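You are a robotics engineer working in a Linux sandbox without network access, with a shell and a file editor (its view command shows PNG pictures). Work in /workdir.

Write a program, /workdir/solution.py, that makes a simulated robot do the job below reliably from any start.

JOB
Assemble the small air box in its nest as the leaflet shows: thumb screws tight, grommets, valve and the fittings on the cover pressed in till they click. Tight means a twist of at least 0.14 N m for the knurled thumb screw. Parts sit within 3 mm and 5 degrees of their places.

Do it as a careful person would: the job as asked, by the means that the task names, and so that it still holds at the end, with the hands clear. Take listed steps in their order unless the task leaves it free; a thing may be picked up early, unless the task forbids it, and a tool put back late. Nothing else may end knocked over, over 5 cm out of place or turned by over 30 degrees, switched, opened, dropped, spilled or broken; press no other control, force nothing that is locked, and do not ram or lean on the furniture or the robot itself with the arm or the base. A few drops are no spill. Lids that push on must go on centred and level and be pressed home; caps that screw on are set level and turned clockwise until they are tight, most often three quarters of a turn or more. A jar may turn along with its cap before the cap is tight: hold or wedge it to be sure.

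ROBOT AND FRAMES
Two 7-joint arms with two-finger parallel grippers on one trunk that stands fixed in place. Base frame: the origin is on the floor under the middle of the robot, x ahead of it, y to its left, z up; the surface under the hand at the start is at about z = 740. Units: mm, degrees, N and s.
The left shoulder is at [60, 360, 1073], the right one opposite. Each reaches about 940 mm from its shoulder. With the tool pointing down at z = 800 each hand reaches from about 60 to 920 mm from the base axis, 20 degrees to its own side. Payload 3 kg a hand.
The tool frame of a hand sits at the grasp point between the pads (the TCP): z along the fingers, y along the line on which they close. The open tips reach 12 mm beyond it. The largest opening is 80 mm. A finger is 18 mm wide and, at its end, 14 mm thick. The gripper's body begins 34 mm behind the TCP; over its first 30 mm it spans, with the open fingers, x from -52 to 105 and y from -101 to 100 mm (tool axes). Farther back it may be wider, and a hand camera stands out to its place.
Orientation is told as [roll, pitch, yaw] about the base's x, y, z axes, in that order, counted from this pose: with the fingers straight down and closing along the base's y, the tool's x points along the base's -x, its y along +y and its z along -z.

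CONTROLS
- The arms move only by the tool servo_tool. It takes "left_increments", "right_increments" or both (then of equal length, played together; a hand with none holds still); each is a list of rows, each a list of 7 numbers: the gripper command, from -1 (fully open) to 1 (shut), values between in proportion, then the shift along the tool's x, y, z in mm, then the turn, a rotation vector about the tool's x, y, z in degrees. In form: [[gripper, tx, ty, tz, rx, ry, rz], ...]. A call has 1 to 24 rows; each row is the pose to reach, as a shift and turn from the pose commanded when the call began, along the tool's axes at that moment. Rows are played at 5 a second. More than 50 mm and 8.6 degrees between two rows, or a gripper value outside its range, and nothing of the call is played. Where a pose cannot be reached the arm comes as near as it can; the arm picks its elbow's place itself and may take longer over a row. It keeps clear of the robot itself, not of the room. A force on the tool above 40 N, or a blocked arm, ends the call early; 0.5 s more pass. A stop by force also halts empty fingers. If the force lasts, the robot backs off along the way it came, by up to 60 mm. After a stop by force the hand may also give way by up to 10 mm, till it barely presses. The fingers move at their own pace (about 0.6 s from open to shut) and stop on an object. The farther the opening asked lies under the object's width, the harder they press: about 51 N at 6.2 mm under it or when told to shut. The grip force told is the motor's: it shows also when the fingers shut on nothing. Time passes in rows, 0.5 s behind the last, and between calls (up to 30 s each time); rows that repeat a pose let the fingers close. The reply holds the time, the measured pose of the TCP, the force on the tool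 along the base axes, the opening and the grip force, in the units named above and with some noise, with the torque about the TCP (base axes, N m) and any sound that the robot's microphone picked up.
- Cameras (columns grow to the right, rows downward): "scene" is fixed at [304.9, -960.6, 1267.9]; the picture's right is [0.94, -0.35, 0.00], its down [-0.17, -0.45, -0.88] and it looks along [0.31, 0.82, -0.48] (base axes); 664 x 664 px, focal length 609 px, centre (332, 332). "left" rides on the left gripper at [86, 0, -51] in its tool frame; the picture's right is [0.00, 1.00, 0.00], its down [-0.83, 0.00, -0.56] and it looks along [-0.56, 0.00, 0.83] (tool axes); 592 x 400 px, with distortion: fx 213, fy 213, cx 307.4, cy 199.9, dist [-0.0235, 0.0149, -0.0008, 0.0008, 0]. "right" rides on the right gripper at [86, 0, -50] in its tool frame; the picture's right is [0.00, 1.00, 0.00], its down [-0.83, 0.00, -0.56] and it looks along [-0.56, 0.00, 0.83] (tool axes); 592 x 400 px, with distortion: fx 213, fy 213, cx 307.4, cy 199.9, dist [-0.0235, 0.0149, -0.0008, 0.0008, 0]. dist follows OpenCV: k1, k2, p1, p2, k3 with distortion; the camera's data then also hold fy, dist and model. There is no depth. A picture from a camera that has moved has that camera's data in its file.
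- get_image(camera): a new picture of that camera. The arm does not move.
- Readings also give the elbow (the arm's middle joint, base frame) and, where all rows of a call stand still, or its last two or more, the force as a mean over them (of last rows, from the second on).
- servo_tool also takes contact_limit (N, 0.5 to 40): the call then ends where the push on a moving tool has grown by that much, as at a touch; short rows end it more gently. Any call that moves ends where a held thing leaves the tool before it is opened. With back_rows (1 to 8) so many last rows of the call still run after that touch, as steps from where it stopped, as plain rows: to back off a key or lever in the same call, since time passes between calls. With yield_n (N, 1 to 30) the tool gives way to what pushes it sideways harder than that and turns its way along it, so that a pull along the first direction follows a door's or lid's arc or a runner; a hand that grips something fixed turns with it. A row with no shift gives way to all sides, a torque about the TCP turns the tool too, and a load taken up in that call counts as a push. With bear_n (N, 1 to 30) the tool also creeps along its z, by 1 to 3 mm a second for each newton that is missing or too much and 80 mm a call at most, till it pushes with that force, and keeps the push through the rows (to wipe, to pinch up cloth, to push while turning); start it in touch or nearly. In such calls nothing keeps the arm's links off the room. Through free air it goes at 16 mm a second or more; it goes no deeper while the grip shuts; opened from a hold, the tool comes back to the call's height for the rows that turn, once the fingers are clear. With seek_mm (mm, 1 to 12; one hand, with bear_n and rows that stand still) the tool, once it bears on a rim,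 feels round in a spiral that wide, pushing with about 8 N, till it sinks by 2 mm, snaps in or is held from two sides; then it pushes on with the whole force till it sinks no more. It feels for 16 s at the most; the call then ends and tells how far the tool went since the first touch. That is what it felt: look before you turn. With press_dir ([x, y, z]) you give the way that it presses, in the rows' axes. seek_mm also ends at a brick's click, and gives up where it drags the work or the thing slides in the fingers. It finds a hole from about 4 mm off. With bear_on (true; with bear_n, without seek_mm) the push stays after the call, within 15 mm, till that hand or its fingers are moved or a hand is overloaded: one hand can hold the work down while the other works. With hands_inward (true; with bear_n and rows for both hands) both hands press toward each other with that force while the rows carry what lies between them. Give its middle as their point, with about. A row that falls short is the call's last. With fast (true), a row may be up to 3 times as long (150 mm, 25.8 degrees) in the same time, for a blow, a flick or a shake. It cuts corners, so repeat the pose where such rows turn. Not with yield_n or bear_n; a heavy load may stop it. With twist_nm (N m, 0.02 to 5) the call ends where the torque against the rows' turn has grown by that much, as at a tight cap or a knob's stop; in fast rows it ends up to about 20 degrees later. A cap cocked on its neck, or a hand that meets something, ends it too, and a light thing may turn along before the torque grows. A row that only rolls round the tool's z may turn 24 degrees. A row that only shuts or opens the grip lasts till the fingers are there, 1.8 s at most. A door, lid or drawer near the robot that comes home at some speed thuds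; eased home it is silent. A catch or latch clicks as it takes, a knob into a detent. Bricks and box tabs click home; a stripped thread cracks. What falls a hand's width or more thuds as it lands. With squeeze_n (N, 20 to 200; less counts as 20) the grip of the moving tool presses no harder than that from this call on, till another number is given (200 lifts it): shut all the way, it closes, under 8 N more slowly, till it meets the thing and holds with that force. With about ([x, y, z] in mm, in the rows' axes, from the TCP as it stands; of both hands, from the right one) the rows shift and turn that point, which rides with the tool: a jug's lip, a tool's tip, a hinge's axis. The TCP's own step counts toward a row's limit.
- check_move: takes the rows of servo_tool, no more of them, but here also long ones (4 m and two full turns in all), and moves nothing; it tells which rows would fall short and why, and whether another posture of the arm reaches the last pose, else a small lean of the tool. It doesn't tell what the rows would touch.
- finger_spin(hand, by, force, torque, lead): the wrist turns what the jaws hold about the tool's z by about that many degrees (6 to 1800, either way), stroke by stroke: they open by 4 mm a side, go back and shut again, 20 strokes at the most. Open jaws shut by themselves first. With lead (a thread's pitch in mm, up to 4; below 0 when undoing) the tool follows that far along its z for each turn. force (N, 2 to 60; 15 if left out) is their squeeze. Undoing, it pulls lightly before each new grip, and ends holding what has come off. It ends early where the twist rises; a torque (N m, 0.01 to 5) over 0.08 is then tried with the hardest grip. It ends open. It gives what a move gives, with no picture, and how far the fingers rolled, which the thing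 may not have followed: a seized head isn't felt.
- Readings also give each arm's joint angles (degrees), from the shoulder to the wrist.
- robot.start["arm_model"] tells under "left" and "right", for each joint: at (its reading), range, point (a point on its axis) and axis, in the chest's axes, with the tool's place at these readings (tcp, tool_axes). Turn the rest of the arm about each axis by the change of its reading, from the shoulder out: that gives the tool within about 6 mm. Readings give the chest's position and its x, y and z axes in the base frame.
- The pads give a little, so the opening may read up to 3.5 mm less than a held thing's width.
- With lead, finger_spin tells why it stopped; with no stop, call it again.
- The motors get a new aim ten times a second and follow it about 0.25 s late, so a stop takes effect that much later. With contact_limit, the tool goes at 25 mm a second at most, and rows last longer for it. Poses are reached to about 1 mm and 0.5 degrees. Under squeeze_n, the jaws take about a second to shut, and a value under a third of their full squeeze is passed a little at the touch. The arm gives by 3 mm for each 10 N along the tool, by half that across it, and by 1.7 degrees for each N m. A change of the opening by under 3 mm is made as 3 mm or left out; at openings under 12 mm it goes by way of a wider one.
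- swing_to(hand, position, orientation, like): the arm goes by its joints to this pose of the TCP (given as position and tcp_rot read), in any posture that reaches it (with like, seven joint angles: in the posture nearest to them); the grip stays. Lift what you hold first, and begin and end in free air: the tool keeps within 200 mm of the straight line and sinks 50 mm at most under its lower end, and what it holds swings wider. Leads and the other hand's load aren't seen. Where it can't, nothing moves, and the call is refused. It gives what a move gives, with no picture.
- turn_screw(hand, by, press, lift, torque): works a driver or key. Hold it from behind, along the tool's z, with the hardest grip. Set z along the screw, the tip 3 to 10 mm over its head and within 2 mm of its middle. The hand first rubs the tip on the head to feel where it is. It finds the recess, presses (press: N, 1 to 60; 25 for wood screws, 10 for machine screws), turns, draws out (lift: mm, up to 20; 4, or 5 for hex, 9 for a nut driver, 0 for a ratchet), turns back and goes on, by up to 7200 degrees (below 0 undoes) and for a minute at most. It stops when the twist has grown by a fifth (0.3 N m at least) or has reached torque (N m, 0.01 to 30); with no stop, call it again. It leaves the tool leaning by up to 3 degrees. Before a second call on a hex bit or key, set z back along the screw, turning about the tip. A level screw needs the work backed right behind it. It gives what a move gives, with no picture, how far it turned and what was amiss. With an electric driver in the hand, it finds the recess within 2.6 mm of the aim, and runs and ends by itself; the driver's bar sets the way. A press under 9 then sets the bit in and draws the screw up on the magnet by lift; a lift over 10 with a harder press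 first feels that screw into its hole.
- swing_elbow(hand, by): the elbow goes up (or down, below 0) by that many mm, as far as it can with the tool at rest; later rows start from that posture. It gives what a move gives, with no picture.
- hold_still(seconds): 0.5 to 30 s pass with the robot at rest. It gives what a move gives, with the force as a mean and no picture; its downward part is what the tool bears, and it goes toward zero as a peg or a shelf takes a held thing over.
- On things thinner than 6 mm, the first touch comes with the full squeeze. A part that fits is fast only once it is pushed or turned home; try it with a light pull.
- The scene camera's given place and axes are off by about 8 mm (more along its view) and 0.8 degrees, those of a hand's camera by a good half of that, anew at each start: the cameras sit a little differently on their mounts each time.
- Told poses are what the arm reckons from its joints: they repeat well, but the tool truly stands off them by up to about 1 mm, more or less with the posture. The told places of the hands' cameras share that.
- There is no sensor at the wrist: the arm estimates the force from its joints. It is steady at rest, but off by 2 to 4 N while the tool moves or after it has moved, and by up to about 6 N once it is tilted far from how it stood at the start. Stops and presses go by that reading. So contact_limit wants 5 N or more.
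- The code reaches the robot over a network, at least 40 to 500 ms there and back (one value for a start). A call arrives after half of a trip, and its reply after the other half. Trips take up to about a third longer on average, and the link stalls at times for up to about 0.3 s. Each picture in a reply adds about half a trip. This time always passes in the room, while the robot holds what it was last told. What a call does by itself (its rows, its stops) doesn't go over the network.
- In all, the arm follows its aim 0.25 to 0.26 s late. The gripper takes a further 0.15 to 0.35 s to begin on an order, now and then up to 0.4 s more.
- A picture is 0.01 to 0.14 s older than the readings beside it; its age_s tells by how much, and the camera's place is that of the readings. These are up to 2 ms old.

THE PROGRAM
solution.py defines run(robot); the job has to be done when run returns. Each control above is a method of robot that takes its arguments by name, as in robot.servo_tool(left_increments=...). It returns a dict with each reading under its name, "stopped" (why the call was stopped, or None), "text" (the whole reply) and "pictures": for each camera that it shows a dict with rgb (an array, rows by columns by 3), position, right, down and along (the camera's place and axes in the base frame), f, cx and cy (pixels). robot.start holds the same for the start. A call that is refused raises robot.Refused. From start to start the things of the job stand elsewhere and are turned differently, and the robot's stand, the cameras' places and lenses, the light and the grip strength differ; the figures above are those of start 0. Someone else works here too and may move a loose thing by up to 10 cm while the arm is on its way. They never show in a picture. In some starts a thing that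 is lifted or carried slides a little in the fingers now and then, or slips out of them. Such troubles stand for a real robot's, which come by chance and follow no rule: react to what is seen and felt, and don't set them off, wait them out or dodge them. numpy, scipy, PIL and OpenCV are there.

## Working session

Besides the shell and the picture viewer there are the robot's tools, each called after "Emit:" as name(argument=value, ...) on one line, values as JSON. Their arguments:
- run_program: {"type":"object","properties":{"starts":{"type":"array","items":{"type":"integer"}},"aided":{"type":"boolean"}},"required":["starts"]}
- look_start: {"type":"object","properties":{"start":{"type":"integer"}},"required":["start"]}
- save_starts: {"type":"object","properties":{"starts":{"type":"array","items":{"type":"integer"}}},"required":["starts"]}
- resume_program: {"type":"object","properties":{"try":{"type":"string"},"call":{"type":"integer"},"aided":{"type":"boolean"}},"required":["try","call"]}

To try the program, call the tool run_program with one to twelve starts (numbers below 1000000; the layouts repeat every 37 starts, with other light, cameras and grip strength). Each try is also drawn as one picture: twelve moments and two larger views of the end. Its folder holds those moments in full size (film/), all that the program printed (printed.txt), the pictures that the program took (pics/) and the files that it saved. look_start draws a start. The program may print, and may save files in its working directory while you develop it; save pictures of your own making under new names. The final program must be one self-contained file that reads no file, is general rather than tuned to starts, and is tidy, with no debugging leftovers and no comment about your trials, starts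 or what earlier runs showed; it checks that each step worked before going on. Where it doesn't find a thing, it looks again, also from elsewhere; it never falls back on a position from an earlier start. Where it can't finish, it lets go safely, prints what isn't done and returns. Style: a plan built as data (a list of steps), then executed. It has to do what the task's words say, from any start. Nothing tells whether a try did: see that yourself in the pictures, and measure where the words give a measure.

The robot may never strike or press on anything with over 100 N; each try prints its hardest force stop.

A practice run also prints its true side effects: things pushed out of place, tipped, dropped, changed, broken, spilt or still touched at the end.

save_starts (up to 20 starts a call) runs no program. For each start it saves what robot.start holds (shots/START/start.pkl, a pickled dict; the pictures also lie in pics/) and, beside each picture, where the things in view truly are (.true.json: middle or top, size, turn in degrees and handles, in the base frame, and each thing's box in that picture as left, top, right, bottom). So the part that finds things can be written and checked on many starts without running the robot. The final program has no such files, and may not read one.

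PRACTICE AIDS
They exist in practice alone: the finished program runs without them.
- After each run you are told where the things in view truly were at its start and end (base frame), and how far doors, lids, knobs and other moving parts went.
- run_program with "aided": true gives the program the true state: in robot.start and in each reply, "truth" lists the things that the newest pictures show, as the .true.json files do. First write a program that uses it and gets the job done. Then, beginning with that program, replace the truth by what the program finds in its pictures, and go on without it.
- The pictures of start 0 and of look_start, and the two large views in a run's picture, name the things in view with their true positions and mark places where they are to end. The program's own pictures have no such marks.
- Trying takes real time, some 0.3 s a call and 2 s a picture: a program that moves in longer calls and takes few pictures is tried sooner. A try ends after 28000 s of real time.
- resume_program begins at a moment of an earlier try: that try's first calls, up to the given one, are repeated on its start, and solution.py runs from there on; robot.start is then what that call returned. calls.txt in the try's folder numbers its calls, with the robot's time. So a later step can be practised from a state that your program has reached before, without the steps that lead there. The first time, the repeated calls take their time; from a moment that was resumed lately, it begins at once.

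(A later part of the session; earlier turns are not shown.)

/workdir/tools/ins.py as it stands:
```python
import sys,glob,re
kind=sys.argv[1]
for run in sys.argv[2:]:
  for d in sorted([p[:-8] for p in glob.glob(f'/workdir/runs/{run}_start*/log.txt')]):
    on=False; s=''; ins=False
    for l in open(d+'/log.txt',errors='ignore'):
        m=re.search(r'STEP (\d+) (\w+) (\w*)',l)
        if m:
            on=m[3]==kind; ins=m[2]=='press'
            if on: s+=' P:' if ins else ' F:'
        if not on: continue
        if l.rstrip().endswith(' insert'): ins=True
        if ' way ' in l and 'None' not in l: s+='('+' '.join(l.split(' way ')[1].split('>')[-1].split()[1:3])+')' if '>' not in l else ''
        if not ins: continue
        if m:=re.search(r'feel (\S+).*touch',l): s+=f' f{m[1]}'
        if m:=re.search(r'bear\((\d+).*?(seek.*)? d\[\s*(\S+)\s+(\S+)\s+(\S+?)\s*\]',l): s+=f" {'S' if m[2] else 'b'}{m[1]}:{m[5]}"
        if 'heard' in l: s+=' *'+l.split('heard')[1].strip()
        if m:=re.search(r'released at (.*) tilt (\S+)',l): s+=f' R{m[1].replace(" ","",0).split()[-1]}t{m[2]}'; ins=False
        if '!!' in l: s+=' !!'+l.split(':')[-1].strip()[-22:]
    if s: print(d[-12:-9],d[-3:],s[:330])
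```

View /workdir/v/b.png

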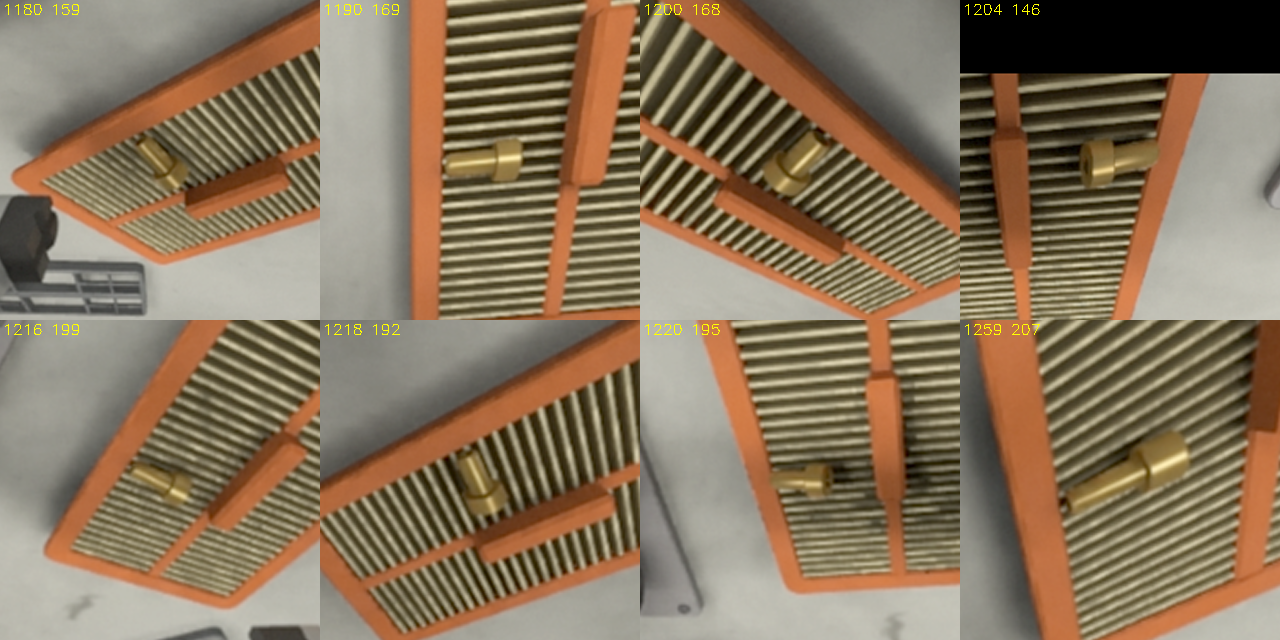

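```bash
cd /workdir && python tools/ins.py valve 074 054 052 | cut -c1-200; python tools/ins.py bung 074 | cut -c1-200;  grep -a -B3 "passed its limit" runs/074_start*/log.txt | cut -c5-150 | grep -av "^$" | head -70
```

```text
074 168  F:(w16/30 d7y-30-d8y135) f5.8 b18:-2.9 R15.3]t0.5 P: f8.8 *snap b30:-4.8
074 169  F:(w16/30 u7y60-u8y-45) f6.5 b18:-4.3 R13.8]t0.1 P: f6.1 *snap b30:-2.2
074 170  F:(w16/30 u7y-90-u7y-45) f6.0 b18:-4.4 R]t0.4 P: f7.1 *snap b30:-3.1
074 171  F:(w16/30 u7y-30-u7y-45) f5.2 b18:-1.8 R15.5]t0.4 P: f9.3 *snap b30:-4.5
074 172  F:(w16/30 u7y-45-u7y-45) f4.4 *snap b18:-5.6 R10.6]t0.4 P: f5.2 b30:-1.1
074 173  F:(w16/30 d7y-45-d7y135) f6.5 b18:-2.1 R16.3]t0.5 P: f10.3 *snap b30:-5.9
074 174  F:(w16/30 u7y-0-u7y-45) f6.5 b18:-3.3 R15.2]t0.7 P: f9.2 *snap, pop b30:-4.7
074 175  F:(w16/30 u7y-45-u7y-45) f6.8 b18:-3.4 R15.4]t0.4 P: f8.9 *snap b30:-4.6
074 176  F:(w16/30 u8y-180-u8y-45) f6.1 b18:-2.1 R]t0.4 P: f9.7 *snap, pop b30:-5.5
054 158  F:(w16/30 u7y-45-u7y-45) f6.5 b18:-4.9 R13.6]t0.3 P: f8.7 *snap b30:-4.5
054 159  F:(w16/30 u8y-135-u8y-45) f5.6 b18:-1.8 R15.8]t0.2 P: f9.3 *snap b30:-4.9
054 160  F:(w16/30 u7y-60-u8y-45) f6.2 b18:-2.5 R15.4]t0.2 P: f8.9 *snap b30:-4.4 P:
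054 161  F:(w16/30 u8y90-u8y-45) !! slipped from the hand F:(w16/30 u7y-30-u8y-45) f6.3 b18:-1.5 S18:-1.3 *pop, pop f9.4 b18:-0.9 S18:-0.2 f10.7 b18:-1. S18:0.3 !!e valve does not go in f4.6 R2.6]t0.2
054 162  F:(w16/30 u7y-90-u8y-45) f5.2 b18:-3.3 R13.6]t0.3 P: f9.0 *snap b30:-4.7
054 164  F:(w16/30 u7y15-u7y-45) f5.7 b18:-2.3 R15.4]t0.2 P: f8.6 *snap b30:-4.3 P:
054 165  F:(w16/30 u7y-75-u7y-45) f5.7 b18:-3.4 R14.4]t0.3 P: f9.0 *snap b30:-4.6 P:
054 166  F:(w16/30 d7y-135-d8y135) f5.8 b18:-2.2 R15.8]t0.4 P: f8.8 *snap b30:-4.4
054 167  F:(w16/30 u7y-75-u8y-45) f5.8 b18:-2.3 R15.1]t0.2 P: f8.9 *snap b30:-4.8
052 149  F:(w16/30 d7y-135-d8y135) f6.6 b18:-3. R15.4]t0.3 P: f10.5 b30:-0.8 b15:0.2 b8:-0.1 b15:-0.1 *snap b8:-2.4
052 151  F:(w16/30 u7y-45-u7y-45) f6.7 b18:-2.6 R]t0.1 P: f9.7 *snap b30:-5.8
052 154  F:(w16/30 u8y60-u8y-45) f4.5 b18:-4.2 R12.5]t0.4 P: f5.8 *snap b30:-1.4
052 155  F:(w22/33 d2y90-d2y-177) F:(w16/30 d7y135-d7y135) f6.3 b18:-3.8 R14.4]t0.1 P: f8.7 *snap b30:-4.6
052 156  F:(w11/25 u0y-21-d0y0)(w11/25 u0y-20-d0y0)(w16/30 u7y-45-u7y-45) f5.9 b18:-2.4 R15.6]t0.2 P: f8.2 *snap b30:-4.2
052 157  F:(w11/19 u0y-80-d0y0)(w11/19 u0y-80-d0y0)(w16/30 u7y-30-u7y-45) f7.2 b18:-2.7 R16.5]t0.2 P: f9.1 *snap b30:-5. P:
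074 169  F:(w16/30 d0y-0-d0y-30) f5.5 b18:-2.2 R91.6]t0.2 P: f9.5 *snap b30:-5.2
074 170  F:(w16/30 d0y-45-d0y30) f6.5 b18:-1.7 R92.9]t0.3 P: f9.7 *snap b30:-5.6
074 172  F:(w16/30 d0y90-d0y30) f5.3 b18:-2.8 R90.1]t0.4 P: f8.2 *snap b30:-4.4
074 173  F:(w16/30 d0y60-d0y150) f4.9 b18:-1.6 R91.6]t0.2 P: f9.6 *snap b30:-4.9
074 175  F:(w16/30 d11y2-u82y90) f4.6 b18:-1.1 R91.5]t0.5 P: f9.9 *snap b30:-5.6
074 176  F:(w16/30 d15y30-d15y15) f5.5 b18:-1.4 R92.5]t0.2 P: f10.8 b30:-2.3 b15:0.1 *snap b8:0.2
/074_start168/log.txt-[510 754s]   stance right d0y90
/074_start168/log.txt-[514 766s]     feel 5.4 z788.4 xy[0.3 0.2] touch
/074_start168/log.txt-[515 766s]      heard snap
/074_start168/log.txt:[515 766s]      stopped: stopped in row 3 (right hand): the force on the tool passed its limit at 40 N (the readings are fro
/074_start171/log.txt-[133 213s]   stance left d0y-90
/074_start171/log.txt-[137 222s]     feel 5.9 z788.9 xy[ 0.4 -0.9] touch
/074_start171/log.txt-[138 222s]      heard snap
/074_start171/log.txt:[138 222s]      stopped: stopped in row 4 (left hand): the force on the tool passed its limit at 40 N (the readings are from
/074_start171/log.txt-[341 533s]       swing_elbow
/074_start171/log.txt-[343 539s]     feel 4.9 z796.4 xy[0.2 0.3] touch
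/074_start171/log.txt-[344 539s]      heard snap
/074_start171/log.txt:[344 539s]      stopped: stopped in row 4 (right hand): the force on the tool passed its limit at 40 N (the readings are fro
/074_start171/log.txt-[518 820s]   stance left d0y-45
/074_start171/log.txt-[521 825s]     feel 9.3 z787.3 xy[-0.2 -0.4] touch
/074_start171/log.txt-[522 825s]      heard snap
/074_start171/log.txt:[522 825s]      stopped: stopped in row 4 (left hand): the force on the tool passed its limit at 40 N (the readings are from
/074_start172/log.txt-[1975 3856s] STEP 46 press straightener try 1 cpu 326
/074_start172/log.txt-[1975 3856s]   stance right d0y105
/074_start172/log.txt-[1976 3856s]       swing_elbow
/074_start172/log.txt:[1978 3859s]      stopped: stopped in row 11 (right hand): the force on the tool passed its limit at 40 N (the readings are 
/074_start173/log.txt-[178 286s]   stance right d0y90
/074_start173/log.txt-[181 291s]     feel 5.6 z788.6 xy[-0.2  0.8] touch
/074_start173/log.txt-[182 291s]      heard snap
/074_start173/log.txt:[182 291s]      stopped: stopped in row 3 (right hand): the force on the tool passed its limit at 40 N (the readings are fro
/074_start173/log.txt-[222 352s]   stance right d0y90
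/074_start173/log.txt-[226 363s]     feel 5.5 z788.5 xy[ 0.1 -0.3] touch
/074_start173/log.txt-[227 363s]      heard snap
/074_start173/log.txt:[227 363s]      stopped: stopped in row 3 (right hand): the force on the tool passed its limit at 40 N (the readings are fro
/074_start173/log.txt-[467 748s]       swing_elbow
/074_start173/log.txt-[469 754s]     feel 10.3 z788.3 xy[0.3 0. ] touch
/074_start173/log.txt-[470 754s]      heard snap
/074_start173/log.txt:[470 754s]      stopped: stopped in row 5 (left hand): the force on the tool passed its limit at 40 N (the readings are from
/074_start174/log.txt-[679 1249s]   stance left d0y-60
/074_start174/log.txt-[682 1255s]     feel 9.2 z787.2 xy[-0.4  0.7] touch
/074_start174/log.txt-[683 1255s]      heard snap, pop
/074_start174/log.txt:[683 1255s]      stopped: stopped in row 5 (left hand): the force on the tool passed its limit at 40 N (the readings are fro
/074_start176/log.txt-[673 1125s]   stance left d0y-60
/074_start176/log.txt-[676 1130s]     feel 9.7 z787.7 xy[0.4 0.3] touch
/074_start176/log.txt-[677 1130s]      heard snap, pop
/074_start176/log.txt:[677 1130s]      stopped: stopped in row 5 (left hand): the force on the tool passed its limit at 40 N (the readings are fro
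```

```bash
cd /workdir && cp -r src src_c19 && wc -l src/* && cat mk.sh && ls runs | tail -15
```

```text
    92 src/10_geom.py
   150 src/20_shape.py
   106 src/25_parts.py
    96 src/28_hand.py
   252 src/30_view.py
   232 src/40_arm.py
   333 src/50_find.py
   272 src/60_plan.py
   246 src/65_bench.py
   516 src/70_job.py
    76 src/80_run.py
  2371 total
#!/bin/bash
# mk.sh [STOP [RUN STEP]] builds a logging solution.py; mk.sh final builds the plain one
cd /workdir
if [ "$1" = final ]; then cat src/[1-8]*.py > solution.py; else
cat src/[1-8]*.py exp/debug.py > solution.py; echo "STOP=${1:-99}" >> solution.py
if [ -n "$2" ]; then r=$2; echo "RESUME=('$r',$3)" >> solution.py; python3 -c "import pickle;print('$r call',pickle.load(open('runs/$r/state$3.pkl','rb'))['call'])"; else echo "RESUME=None" >> solution.py; fi; fi
python3 -c "import solution" && python3 -m pyflakes solution.py 2>/dev/null | head
069_start165
070_start165
071_start167
072_start167
073_start165
074_start168
074_start169
074_start170
074_start171
074_start172
074_start173
074_start174
074_start175
074_start176
074_start177
```

```bash
cd /workdir && cat src/70_job.py
```

```text
# -------------------------------------------------------------------- the job

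@dataclass(frozen=True, eq=False)
class Seat:
    """Where a part goes, in the frame of its base. Heights count from there."""
    kind: str
    base: str
    pose: np.ndarray
    entry: float            # the height at which the part meets the rim of its place
    let_go: float           # the height at which the jaws may open
    push: float = 0         # the force with which it is pushed home
    rest: float = 0         # for parts that click in: the height at which they lie before that

    def lines_up(self, other):
        return self.base == other.base and np.allclose(self.pose[:2, 3], other.pose[:2, 3])


def ring(radius, *angles):
    return [radius * turn(Z, a + b) @ X for a in angles for b in (0, 180)]


SCREW_HEAD = 21.3
# The offsets from its aim at which a part is tried in its place, in rounds with a new look before each.
PECKS = ([0 * X] + ring(1.1, 0, 60, 120), [0 * X] + ring(1.9, 30, 90, 150), ring(0.7, 90) + ring(2.2, 0, 60, 120))


class Job(Bench):
    """Picks parts up and fits them."""

    def __init__(self, robot, wanted):
        super().__init__(robot, wanted)
        self.done, self.pressed, self.tries, self.random = set(), set(), Counter(), np.random.default_rng(0)
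        self.sore, self.faults = [], Counter()      # tool poses that have failed, and how often each seat or thing has

    def seated(self, seat, above=0.0):
        return Thing(seat.kind, SHAPES[seat.kind], raised(self.the(seat.base).pose @ seat.pose, above))

    def target(self, seat, arms, choice=None, thing=None):
        end = site(self.seated(seat, seat.let_go), arms, self.relief(thing), self.sore, choice)
        end.seat = seat
        return end

    def table_sites(self, kind, arms, choice=None, as_it_is=None):
        """Sites on the bare table where a part can be set down."""
        (x, y), relief = self.the("housing").pose[:2, 3], self.relief()
        box, rounds = ((x - 240, x + 200, y - 600, y + 600), 2) if HANDLING[kind].large else ((x - 200, x + 100, y - 450, y + 450), 1)
        return [site(thing, arms, relief, self.sore, choice, HANDLING[kind].rights, price)
                for spot in free_spots(kind, self.arms, relief, box, rounds)
                for thing, price in resting(kind, spot, as_it_is) if relief.at(thing.skin, 10).max() == TABLE]

    def stops(self, kind):
        """Pairs of sites for setting a part down and taking it up again: on the table, or in a free hole of the trays."""
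        relief = self.relief()
        stops = [(down, site(down.thing, self.arms, relief, self.sore)) for down in self.table_sites(kind, self.arms)]
        for hole, yaw in itertools.product(HANDLING[kind].holes, range(0, 360, 30)):
            seat = Seat(kind, "nest", flat(*hole, yaw), 8, 2)
            thing = self.seated(seat)
            if relief.at(thing.middle, 26) < thing.pose[2, 3] + seat.entry + 3 and not self.the("nest").shape.blocks(
                    place(seat.pose, thing.shape.skin), 1).any():
                stop = site(thing, self.arms, relief, self.sore)
                stop.seat = seat
                stops.append((stop, stop))
        return stops

    def way(self, thing, seat, toll=2.0):
        """The moves that take a part to its seat. Without a seat, or from a tight spot, the one that takes it into the open."""
        rolls = HANDLING[thing.kind].rolls if thing.pose[2, 3] < TABLE + 1.2 and tilt(thing.pose) < 8 else (0,)
        start, lying = [site(thing, self.arms, self.relief(), self.sore, rolls=rolls)], thing.pose[:3, :3]
        ends = [self.target(seat, self.arms, None, thing)] if seat else self.table_sites(thing.kind, self.arms)
        way = cheapest_way(start, ends)
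        if seat and not (way and way[0].price < 3 + toll):
            way = cheapest_way(start, ends, self.stops(thing.kind), toll)
        if tilt(thing.pose) > 150 and thing.kind in ("bush", "screw"):      # it stands on its head, and is let go so that it topples
            lying = turn(X, 118)
            way = way or cheapest_way(start, self.table_sites(thing.kind, self.arms, None, lying))
        effort = way[0].effort if way else np.inf
        if effort > (3.5 if thing.shape.radius < 50 else 7) + toll and thing.kind not in LARGE:
            tight = pinch(thing, self.arms, self.relief(thing), self.sore, self.random)
            if tight.prices.min() + 2.5 < effort:
                return cheapest_way([tight], self.table_sites(thing.kind, self.arms, tight.grasps, lying)) or way
        return way

    def choose(self, seat):
        """The part that is easiest to take to a seat, and an arm for it."""
        def price(move):
            thing = move.start.thing
            return min(move.price, move.start.prices.min() + 6, 99) - 3 * thing.score + 5 * self.caged(thing)

        relief, end = self.relief(), self.target(seat, self.arms)
        move = min((Move(site(thing, self.arms, relief, self.sore), end) for thing in self.loose(seat.kind)), key=price)
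        return move.start.thing, self.arms[move.arm] if move.price < np.inf else self.nearer_arm(move.start.thing.middle)

    def find(self, seat):
        """The part for a seat, seen from close by. One in doubt is taken only if the whole bench shows no better."""
        for _ in range(2):
            for _ in itertools.chain([None], self.search(seat.kind)):
                while self.loose(seat.kind):
                    thing, arm = self.choose(seat)
                    if self.examine(arm, thing) and not self.uncage(thing):
                        return thing
            self.refuted.clear()
            self.obscure.add(seat.kind)
        raise DeadEnd(f"no {seat.kind} is to be seen")

    @staticmethod
    def grip(arm, kind, width):
        """Closes the jaws on a part, on a hard one by stages so as not to jolt it. False if it isn't about that wide."""
        handling = HANDLING[kind]
        if handling.soft:
            return arm.squash(width)
        for opening in (width + 3.2, width - 0.2):
            if 12 < opening < arm.asked - 3:
                arm.jaws(opening, squeeze_n=handling.squeeze)
        arm.jaws(0, squeeze_n=handling.squeeze)
        return arm.grip_force > 3.5 and width - 4.5 < arm.opening < width + 2.5

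    def take(self, move):
        """Grips a part and lifts it."""
        arm, thing = self.arms[move.arm], move.start.thing
        self.travel(arm, raised(move.take, 35), move.opening)
        seen = fit(thing, [arm.look()], self.beside(thing), (5, 3, 2, 1.5), SLIDING, thing)
        self.sore.append(move.take)
        if seen.score < 0.15:
            self.faults[thing] += 1
            if self.faults[thing] > 1:
                self.refute(thing)
            raise Setback(f"the {thing.kind} is not where it was")
        tool = shifted(move.take, 0.75 * (seen.middle - thing.middle))
        arm.settle(raised(tool, 28))
        if arm.feel(tool) > 2:
            raise Setback(f"the hand met something on its way to the {thing.kind}")
        as_planned = self.grip(arm, thing.kind, move.width)
        if not (as_planned or move.start.pinched and 3 < arm.opening < move.width + 6 and arm.grip_force > 3.5):
            arm.jaws(move.opening)
            raise Setback(f"the jaws did not close on the {thing.kind} as planned")
        self.things.remove(thing)
        arm.held = thing.at(shifted(inverse(move.grasp), (tool - arm.pose)[2, 3] * arm.pose[2, :3]))
        arm.width, arm.gripped = move.width if as_planned else arm.opening + 1, arm.opening
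        arm.move(raised(arm.pose, 35), speed=70)
        self.check_load(arm, arm.look())
        self.sore.pop()
        return arm

    def check_load(self, arm, view):
        """Measures how the held part lies between the jaws."""
        held = arm.held
        slides = [held.pose] + [shifted(held.pose, d * way) for d in (-3, 3, 7) for way in (Z, -arm.pose[2, :3])] \
            + [twisted(held.pose, turn(Y, a), 7 * Z) for a in (-14, 14)]
        squashes = [1] + [(arm.opening + 1) / arm.width] * bool(8 < arm.opening < arm.width - 2.5)
        fits = [fit(held.at(T), [view.from_tool(squash)], (), (4, 3, 2, 1.5), IN_JAWS, held.at(T))
                for T in slides for squash in squashes]
        best = max(fits, key=lambda t: t.score * (1.2 if t in fits[:len(squashes)] else 1))
        if not arm.holding or arm.gripped < 3 and best.score < 0.2:
            raise Lost(f"the {held.kind} is not in the hand")
        arm.held = best if best.score > 0.2 else held

    @staticmethod
    def grasp(arm):
        """The choice of grasps of a loaded hand: the one it has, and dearer ones close to it for borderline cases."""
        near = [np.eye(4)] + [twisted(frame(-1.2 * Z), turn(Y, lean), 8 * Z) for lean in (0, -4, 4)]
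        return inverse(arm.held.pose) @ near, np.full(4, arm.width), np.array([0, 12, 13, 13])

    def release(self, arm, opening):
        thing, arm.held = arm.held.at(arm.pose @ arm.held.pose), None
        self.things.append(thing)
        arm.jaws(opening)
        arm.move(raised(arm.pose, 25), speed=70)
        return thing

    def set_down(self, arm, end=None):
        """Sets the held part on the table: at a planned site if that will do, else at the easiest."""
        kind, choice = arm.held.kind, self.grasp(arm)
        sites = [site(end.thing, [arm], self.relief(), self.sore, choice, HANDLING[kind].rights)] if end else []
        if not sites or sites[0].prices.min() > 8:
            sites += self.table_sites(kind, [arm], choice, (arm.pose @ arm.held.pose)[:3, :3])
        best = min((Move(s, s) for s in sites), key=lambda move: move.price, default=None)
        if not best or best.price == np.inf:
            raise Setback(f"there is no place for the {kind}")
        self.sore.append(best.give)
        self.travel(arm, raised(best.give, 14))
        arm.feel(raised(best.give, -2))
        self.sore.pop()
        return self.release(arm, best.opening)

    def insert(self, arm, seat, base=None):
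        """Puts the held part into its place and lets it go. The base is looked at from there, unless it is given."""
        known, hover, hidden = self.the(seat.base), seat.entry + 14, bool(base)
        target = self.target(seat, [arm], self.grasp(arm))
        move = Move(target, target)
        if move.price == np.inf:
            raise Setback(f"the {seat.kind} can't be fitted with this grasp")
        base, home = base or known, inverse(known.pose) @ raised(move.give, -seat.let_go) @ inverse(move.grasp)
        shallow = seat.rest > seat.entry - 4        # its height doesn't tell whether it is in: that has to be felt for

        def tool(above, aside=0 * X):
            return shifted(base.pose @ home @ inverse(arm.held.pose), above * Z + turn(Z, heading(move.give)) @ aside)

        def high():
            return arm.pose[2, 3] - tool(0)[2, 3]

        def sinks():
            touch = high()
            arm.bear(18, 4)
            if not self.heard.clicked and high() > max(touch - 0.9, seat.entry - 2):
                arm.bear(18, 4, seek_mm=3)
            return self.heard.clicked or high() < seat.entry + 1

        def goes_in(aside):
            arm.settle(tool(high(), aside))
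            arm.feel(tool(seat.let_go - 1.5, aside), 6 if seat.kind in LARGE else 11)
            if self.heard.clicked or high() < min(seat.let_go + 2, seat.entry - 2) or shallow and sinks():
                if seat.kind == "screw":        # it draws the cover into line with the housing
                    off = ((self.the("housing").pose - known.pose) @ seat.pose)[:3, 3] * (1, 1, 0)
                    arm.settle(shifted(tool(seat.let_go, aside), off))
                    known.pose = shifted(known.pose, off)
                return True
            arm.move(raised(arm.pose, max(seat.entry + 3 - high(), 3)))
            return False

        self.travel(arm, tool(hover))
        for pecks in PECKS:
            for _ in range(3):
                view = arm.look()
                self.check_load(arm, view)
                base = base if hidden else self.sighted(known, [view])
                miss = gap(arm.pose, tool(hover))
                arm.settle(tool(hover))
                if miss[0] < 1.5 and miss[1] < 2:
                    break
            self.heard.clicked = False
            arm.feel(tool(seat.entry + 3))
            if any(map(goes_in, [0 * X] if shallow else pecks)) and not (seat.kind == "screw" and self.has_slid(arm)):
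                return self.release(arm, move.opening)
            arm.move(raised(arm.pose, hover - high()), speed=70)
        self.sore.append(tool(seat.let_go))
        raise Setback(f"the {seat.kind} does not go in")

    def has_slid(self, arm):
        """Whether the held part has given way between the jaws."""
        before = arm.held
        self.check_load(arm, arm.look())
        moved = gap(before.pose, arm.held.pose)[0] > 3.5 or angle(before.pose[:3, 2], arm.held.pose[:3, 2]) > 8
        return moved and arm.held.score > 0.35

    def locate(self, thing, seat):
        """Looks how a part lies on its base. False if it is off its seat."""
        arm = next((arm for arm in self.arms if not arm.parked), self.nearer_arm(thing.middle))
        views = self.look_round(arm, thing.skin[::len(thing.skin) // 30], (140, 180, 230), 3, self.relief(thing))
        base, seen = self.the(seat.base), fit(thing, views, self.beside(thing))
        if seen.score < 0.2:
            raise Setback(f"the {thing.kind} is not in its place")
        thing.pose = base.pose @ inverse(self.sighted(base, views).pose) @ seen.pose
        if not self.lies_in(thing, seat):
            return False
        thing.pose = flat(*thing.pose[:2, 3], self.seated(seat).pose[2, 3], heading(thing.pose))
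        return True

    def locate_base(self, seat):
        self.locate(*next((thing, its) for its, thing in self.fitted.items() if its.kind == seat.base))

    def lies_in(self, thing, seat):
        """Whether a part lies in a seat, if not yet pressed home."""
        symmetry, offset = HANDLING[seat.kind].symmetry, inverse(self.seated(seat).pose) @ thing.pose
        offset[2, 3] -= np.clip(offset[2, 3], 0, max(seat.rest, seat.entry - 3) if seat.push else 0)
        distance, turned = min((gap(flat(0, 0, 0, k * 360 / symmetry), offset) for k in range(symmetry)), key=lambda g: g[1])
        if seat.kind in ("filter", "cover"):
            return distance < 2 and turned < 1.5
        return distance < 2.5 and (tilt(offset) < 8 if symmetry > 2 else turned < 3.5)

    def set_aside(self, thing):
        if self.examine(self.nearer_arm(thing.middle), thing):
            self.carry(thing, None)

    def riders(self, thing):
        """The small loose parts that lie within a thing's outline."""
        outline = cv2.convexHull(thing.skin[:, :2].astype("f4"))
        return [t for t in self.loose() if t.kind in SMALL and max(cv2.pointPolygonTest(outline, tuple(p[:2]), True) for p in t.skin[::5]) > 1]

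    def caged(self, thing):
        """Whether a part lies low in a cell of the grid, where the fingers can hardly get at it."""
        return tilt(thing.pose) > 15 and thing.skin[:, 2].min() < TABLE + 4 and any(thing in self.riders(t) for t in self.loose("grid"))

    def uncage(self, thing):
        """Frees a caged part by lifting the grid away. False if it isn't caged, or if that can't be done."""
        if not self.caged(thing) or self.faults["grid"] > 2 or not self.way(self.the("grid"), None):
            return False
        self.faults["grid"] += 1
        grid = self.the("grid")
        for rider in self.riders(grid):
            if not self.caged(rider):
                self.set_aside(rider)
        self.set_aside(grid)
        return True

    def clear_off(self, thing):
        for rider in self.riders(thing):
            self.set_aside(rider)

    def drag(self, thing):
        """Draws a part out of a tight spot, or into easier reach. False if there is no way to do so."""
        found = stroke(thing, self.arms, self.relief(thing), self.sore, self.random)
        if found:
            arm, tool, shift = found
            self.sore.append(tool)
            self.travel(arm, raised(tool, 14), 0)
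            if arm.feel(raised(tool, -3)) < 6:
                start = arm.pose
                arm.play(between(start, shifted(start, shift), 5), contact_limit=15)
                thing.pose = shifted(thing.pose, (arm.pose - start)[:3, 3] * (0.8, 0.8, 0))
            arm.move(raised(arm.pose, 25), speed=70)
            self.forget(thing)
            next(self.search(thing.kind))
        return bool(found)

    def make_room(self, thing):
        """Sets aside the nearest loose thing that may be in the way of the hand."""
        def distance(other):
            return np.linalg.norm(other.skin - thing.middle, axis=1).min()

        for other in sorted((t for t in self.loose() if t is not thing and distance(t) < 160), key=distance):
            if self.way(other, None):
                return self.set_aside(other)

    def carry(self, thing, seat):
        """Takes a part to its seat, by way of the table if one grasp won't do, and gives it as it lies then."""
        for toll in range(2, 14, 2):
            way = self.way(thing, seat, toll)
            failures = sum(np.linalg.norm(tool[:3, 3] - thing.middle) < 30 for tool in self.sore)
            if (not way or way[0].effort > 4 and failures % 3 == 2) and self.drag(thing):
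                raise Setback(f"the {thing.kind} had to be drawn into the open first")
            if not way:
                if seat:
                    self.make_room(thing)
                raise Setback(f"there was no way to grip the {thing.kind}")
            arm, end = self.arms[way[0].arm], way[0].end
            if seat and end.seat is seat:
                base = None
                if seat.kind in LARGE:      # it will hide its base, so that is looked at first
                    self.travel(arm, raised(way[0].give, 60), 80)
                    base = self.sighted(self.the(seat.base), [arm.look()])
                return self.insert(self.take(way[0]), seat, base)
            thing = self.insert(self.take(way[0]), end.seat) if end.seat else self.set_down(self.take(way[0]), end)
            if not self.examine(self.arms[way[len(way) > 1].arm], thing) and seat:
                raise Setback(f"the {thing.kind} is not where it was set down")
            if not seat:
                return thing
        raise Setback(f"the {thing.kind} does not come to lie as needed")

    def fit_part(self, seat):
        """Finds a part and puts it in its place. One that lies there already is left, unless that has been tried."""
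        thing = next((t for t in self.loose(seat.kind) if self.faults[seat] < 2 and self.lies_in(t, seat)), None)
        if not thing:
            self.clear_off(self.seated(seat))
            thing = self.find(seat)
            if thing.kind in LARGE:
                self.clear_off(thing)
            thing = self.carry(thing, seat)
        if thing.shape.radius > 50 and not self.locate(thing, seat):        # the others are checked in later steps
            raise Setback(f"the {seat.kind} does not lie true")
        self.fitted[seat] = thing

    def unfit(self, arm, seat, why):
        """Takes note that a part is not in its place after all, and that the one under it has to be checked."""
        self.faults[seat] += 1
        self.pressed.discard(seat)
        self.done -= {step for step in self.done if step.seat is seat
                      or step.action is Job.press and step.seat.lines_up(seat)}
        self.examine(arm, self.fitted.pop(seat))
        return Setback(why)

    def inspect(self, seat):
        """Looks whether a part is still in its seat."""
        thing, relief = self.fitted[seat], self.relief(self.fitted[seat])
        arm, top = self.nearer_arm(thing.middle), thing.skin[thing.skin[:, 2] > thing.skin[:, 2].max() - 7]
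        views = self.look_round(arm, top[::len(top) // 30], (125, 155, 195), 2, relief)
        seen = judged(fit(thing, views, self.beside(thing), (4, 3, 2, 1.5), LEVEL), views, self.beside(thing), relief)
        if seen.score < (0.3 if seat.kind == "grommet" else 0.12) or gap(seen.pose, thing.pose)[0] > 4:
            raise self.unfit(arm, seat, f"the {seat.kind} has left its place")

    def stance(self, tools, opening, thing):
        """The best arm and the best of some tool poses for working on a thing; no pose if there is no room."""
        relief, prices = self.relief(thing), []
        for arm in self.arms:
            postures, room = arm.chain.solve(np.concatenate([tools, [arm.pose]]))[0], arm.chain.leeway(tools)
            prices.append(abs(postures[:-1] - postures[-1]).max(1) / 300 + 3 * (arm is not self.nearer_arm(thing.middle))
                          + np.where(room > 0, 5 * (1 - room / 40).clip(0) ** 2, np.inf))
        prices += relief.crowding(tools, BODY, BODY_GRADES) + relief.crowding(tools, finger_points(opening), FINGER_GRADES) \
            + angle(tools[:, :3, 2], -Z) / 4
        arm, k = np.unravel_index(np.argmin(prices), prices.shape)
        return self.arms[arm], tools[k] if prices[arm, k] < np.inf else None

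    def press(self, seat, paces=(1, 2.5, 4.5)):
        """Pushes a part home with the shut fingertips, harder and harder till it has clicked. A grommet may bear its bush."""
        upper = next((other for other in self.fitted if other.kind == "bush" and other.lines_up(seat)), seat)
        thing, home, again = self.fitted[upper], self.seated(upper), seat in self.pressed
        top = place(home.pose, (0, 0, thing.shape.skin[:, 2].max()))
        arm, tool = self.stance(fingertips(top, (0, -12, 12, -24, 24)), 0, thing)
        if tool is None or self.relief(thing).at(top) > top[2]:     # it was pressed before, and has since been built over
            return
        if again and seat is upper and seat.kind == "grommet":
            self.inspect(seat)
        self.travel(arm, raised(tool, seat.entry + 5), 0)
        if again and not self.heard.loose:
            return
        self.heard.clicked &= not again
        high = arm.feel(raised(tool, -4)) - 4
        if -3 < high < max(seat.rest + 3, upper.entry - 1) and not (again and self.heard.clicked):
            arm.bear(seat.push, 8)
            for pace in paces if seat.rest else ():
                if not (self.heard.clicked or again and seat.rest > 3) or arm.pose[2, 3] - tool[2, 3] > 3:
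                    arm.bear(15)
                    arm.play([raised(arm.pose, -depth) for depth in np.arange(pace, 16, pace)])
                    arm.bear(8)
            high = arm.pose[2, 3] - tool[2, 3]
        arm.move(raised(tool, 25), speed=70)
        leeway, self.heard.clicked = 3.5 if seat.rest and self.heard.clicked else 2.4, False
        if abs(high) > leeway:
            raise self.unfit(arm, upper, f"the {upper.kind} does not sit as deep as it should")
        thing.pose = home.pose
        self.pressed.add(seat)

    def mend(self):
        """After a pop: looks whether the bushes are still in, and presses the parts that click till it is made up for."""
        if self.heard.popped:
            for seat in [seat for seat in self.fitted if seat.kind == "bush"]:
                self.inspect(seat)
            self.heard.popped = False
            for paces, seat in itertools.product(((), (1,)), [seat for seat in self.fitted if seat.rest and seat in self.pressed]):
                if self.heard.loose:
                    self.press(seat, paces)
            self.heard.loose *= self.heard.popped

    def reach_screw(self, seat):
        """Takes the shut fingers to over a screw. Gives the arm, and its pose on the head of one not yet turned in."""
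        screw, nest = self.fitted[seat], self.the("nest")
        screw.pose = self.the("housing").pose @ COVER.pose @ seat.pose
        arm, head = self.stance(fingertips(place(screw.pose, (0, 0, 39 - TIP)), [0]), 32, screw)
        if head is None:
            raise Setback("there is no room for the hand at a screw")
        self.travel(arm, raised(head, 32), 32)
        off = place(self.sighted(nest, [arm.look()]).pose @ inverse(nest.pose), screw.middle) - screw.middle
        top = shifted(raised(head, TIP + 4), 0.7 * off * (1, 1, 0))
        arm.move(raised(top, 15), 0)
        return arm, top

    def start_screw(self, seat):
        """Runs a screw less than half way in, so that the cover can still give to the others."""
        arm, top = self.reach_screw(seat)
        roll, heights = arm.joints[6], [arm.twirl(top)]
        while -7.5 < heights[-1] < 4 and heights[-1] > max(heights[0] - 1, -3) and len(heights) < 7:
            heights.append(arm.twirl(top))
        arm.roll_to(roll)
        if not -7.5 < heights[-1] < 4:
            raise self.unfit(arm, seat, "a screw does not stand in its hole")

    def tighten(self, seat):
        """Runs a screw down onto the cover, and gives it a last turn with the hardest grip."""
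        arm, top = self.reach_screw(seat)
        roll, heights = arm.joints[6], [arm.twirl(top) for _ in range(5)]
        arm.roll_to(roll)
        if not -7.5 < heights[-1] < 4:
            raise self.unfit(arm, seat, "a screw does not stand in its hole")
        arm.jaws(32)
        arm.feel(raised(top, heights[-1] - TIP))
        arm.settle(raised(top, heights[-1] - TIP))
        if not (self.grip(arm, "screw", SCREW_HEAD) and any(arm.spin(1800) for _ in range(4))):
            arm.jaws(32)
            arm.roll_to(roll)
            raise Setback("a screw does not draw down")
        self.fitted[seat].pose[2, 3] = self.seated(seat, -5.5).pose[2, 3]
        for _ in range(6):
            arm.jaws(32)
            arm.roll_to(roll)
            self.grip(arm, "screw", SCREW_HEAD)
            arm.jaws(0, squeeze_n=200)
            arm.play([arm.pose @ flat(0, 0, 0, a) for a in range(3, 46, 3)], twist_nm=0.3)
            if "torque" in arm.trouble:
                arm.play([arm.pose @ flat(0, 0, 0, a) for a in range(3, 19, 3)])
                return arm.jaws(32)
        arm.jaws(32)
        raise Setback("a screw does not get tight")

    def hands_clear(self):
        for arm in self.arms:
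            self.park(arm)

    def lay_down(self, arm):
        """Gets rid of a load: on a free spot if it can, else where the hand is."""
        for _ in range(3):
            try:
                arm.play(between(arm.pose, raised(arm.pose, 20), 14))
                self.check_load(arm, arm.look())
                return self.set_down(arm)
            except Setback as setback:
                if isinstance(setback, Lost) or not arm.held:
                    return
        arm.feel(raised(arm.pose, TABLE - arm.pose[2, 3]))
        self.release(arm, arm.opening + 12)

    def recover(self):
        """After a setback: hands up, and what they hold back on the table. What they have lost is looked for at once."""
        for arm in self.arms:
            load = arm.held
            if load:
                self.lay_down(arm)
            if arm.pose[2, 3] < TABLE + 160:
                arm.play(between(arm.pose, raised(arm.pose, 30), 14))
            if arm.held:
                self.last_seen[load.kind], arm.held = place(arm.pose, load.middle), None
                self.refuted.clear()
                next(self.search(load.kind))

    def review(self):
        """Looks over the whole bench again."""
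        self.take_stock(self.look_over(self.whole, 225, 40, self.arms), self.whole)
```

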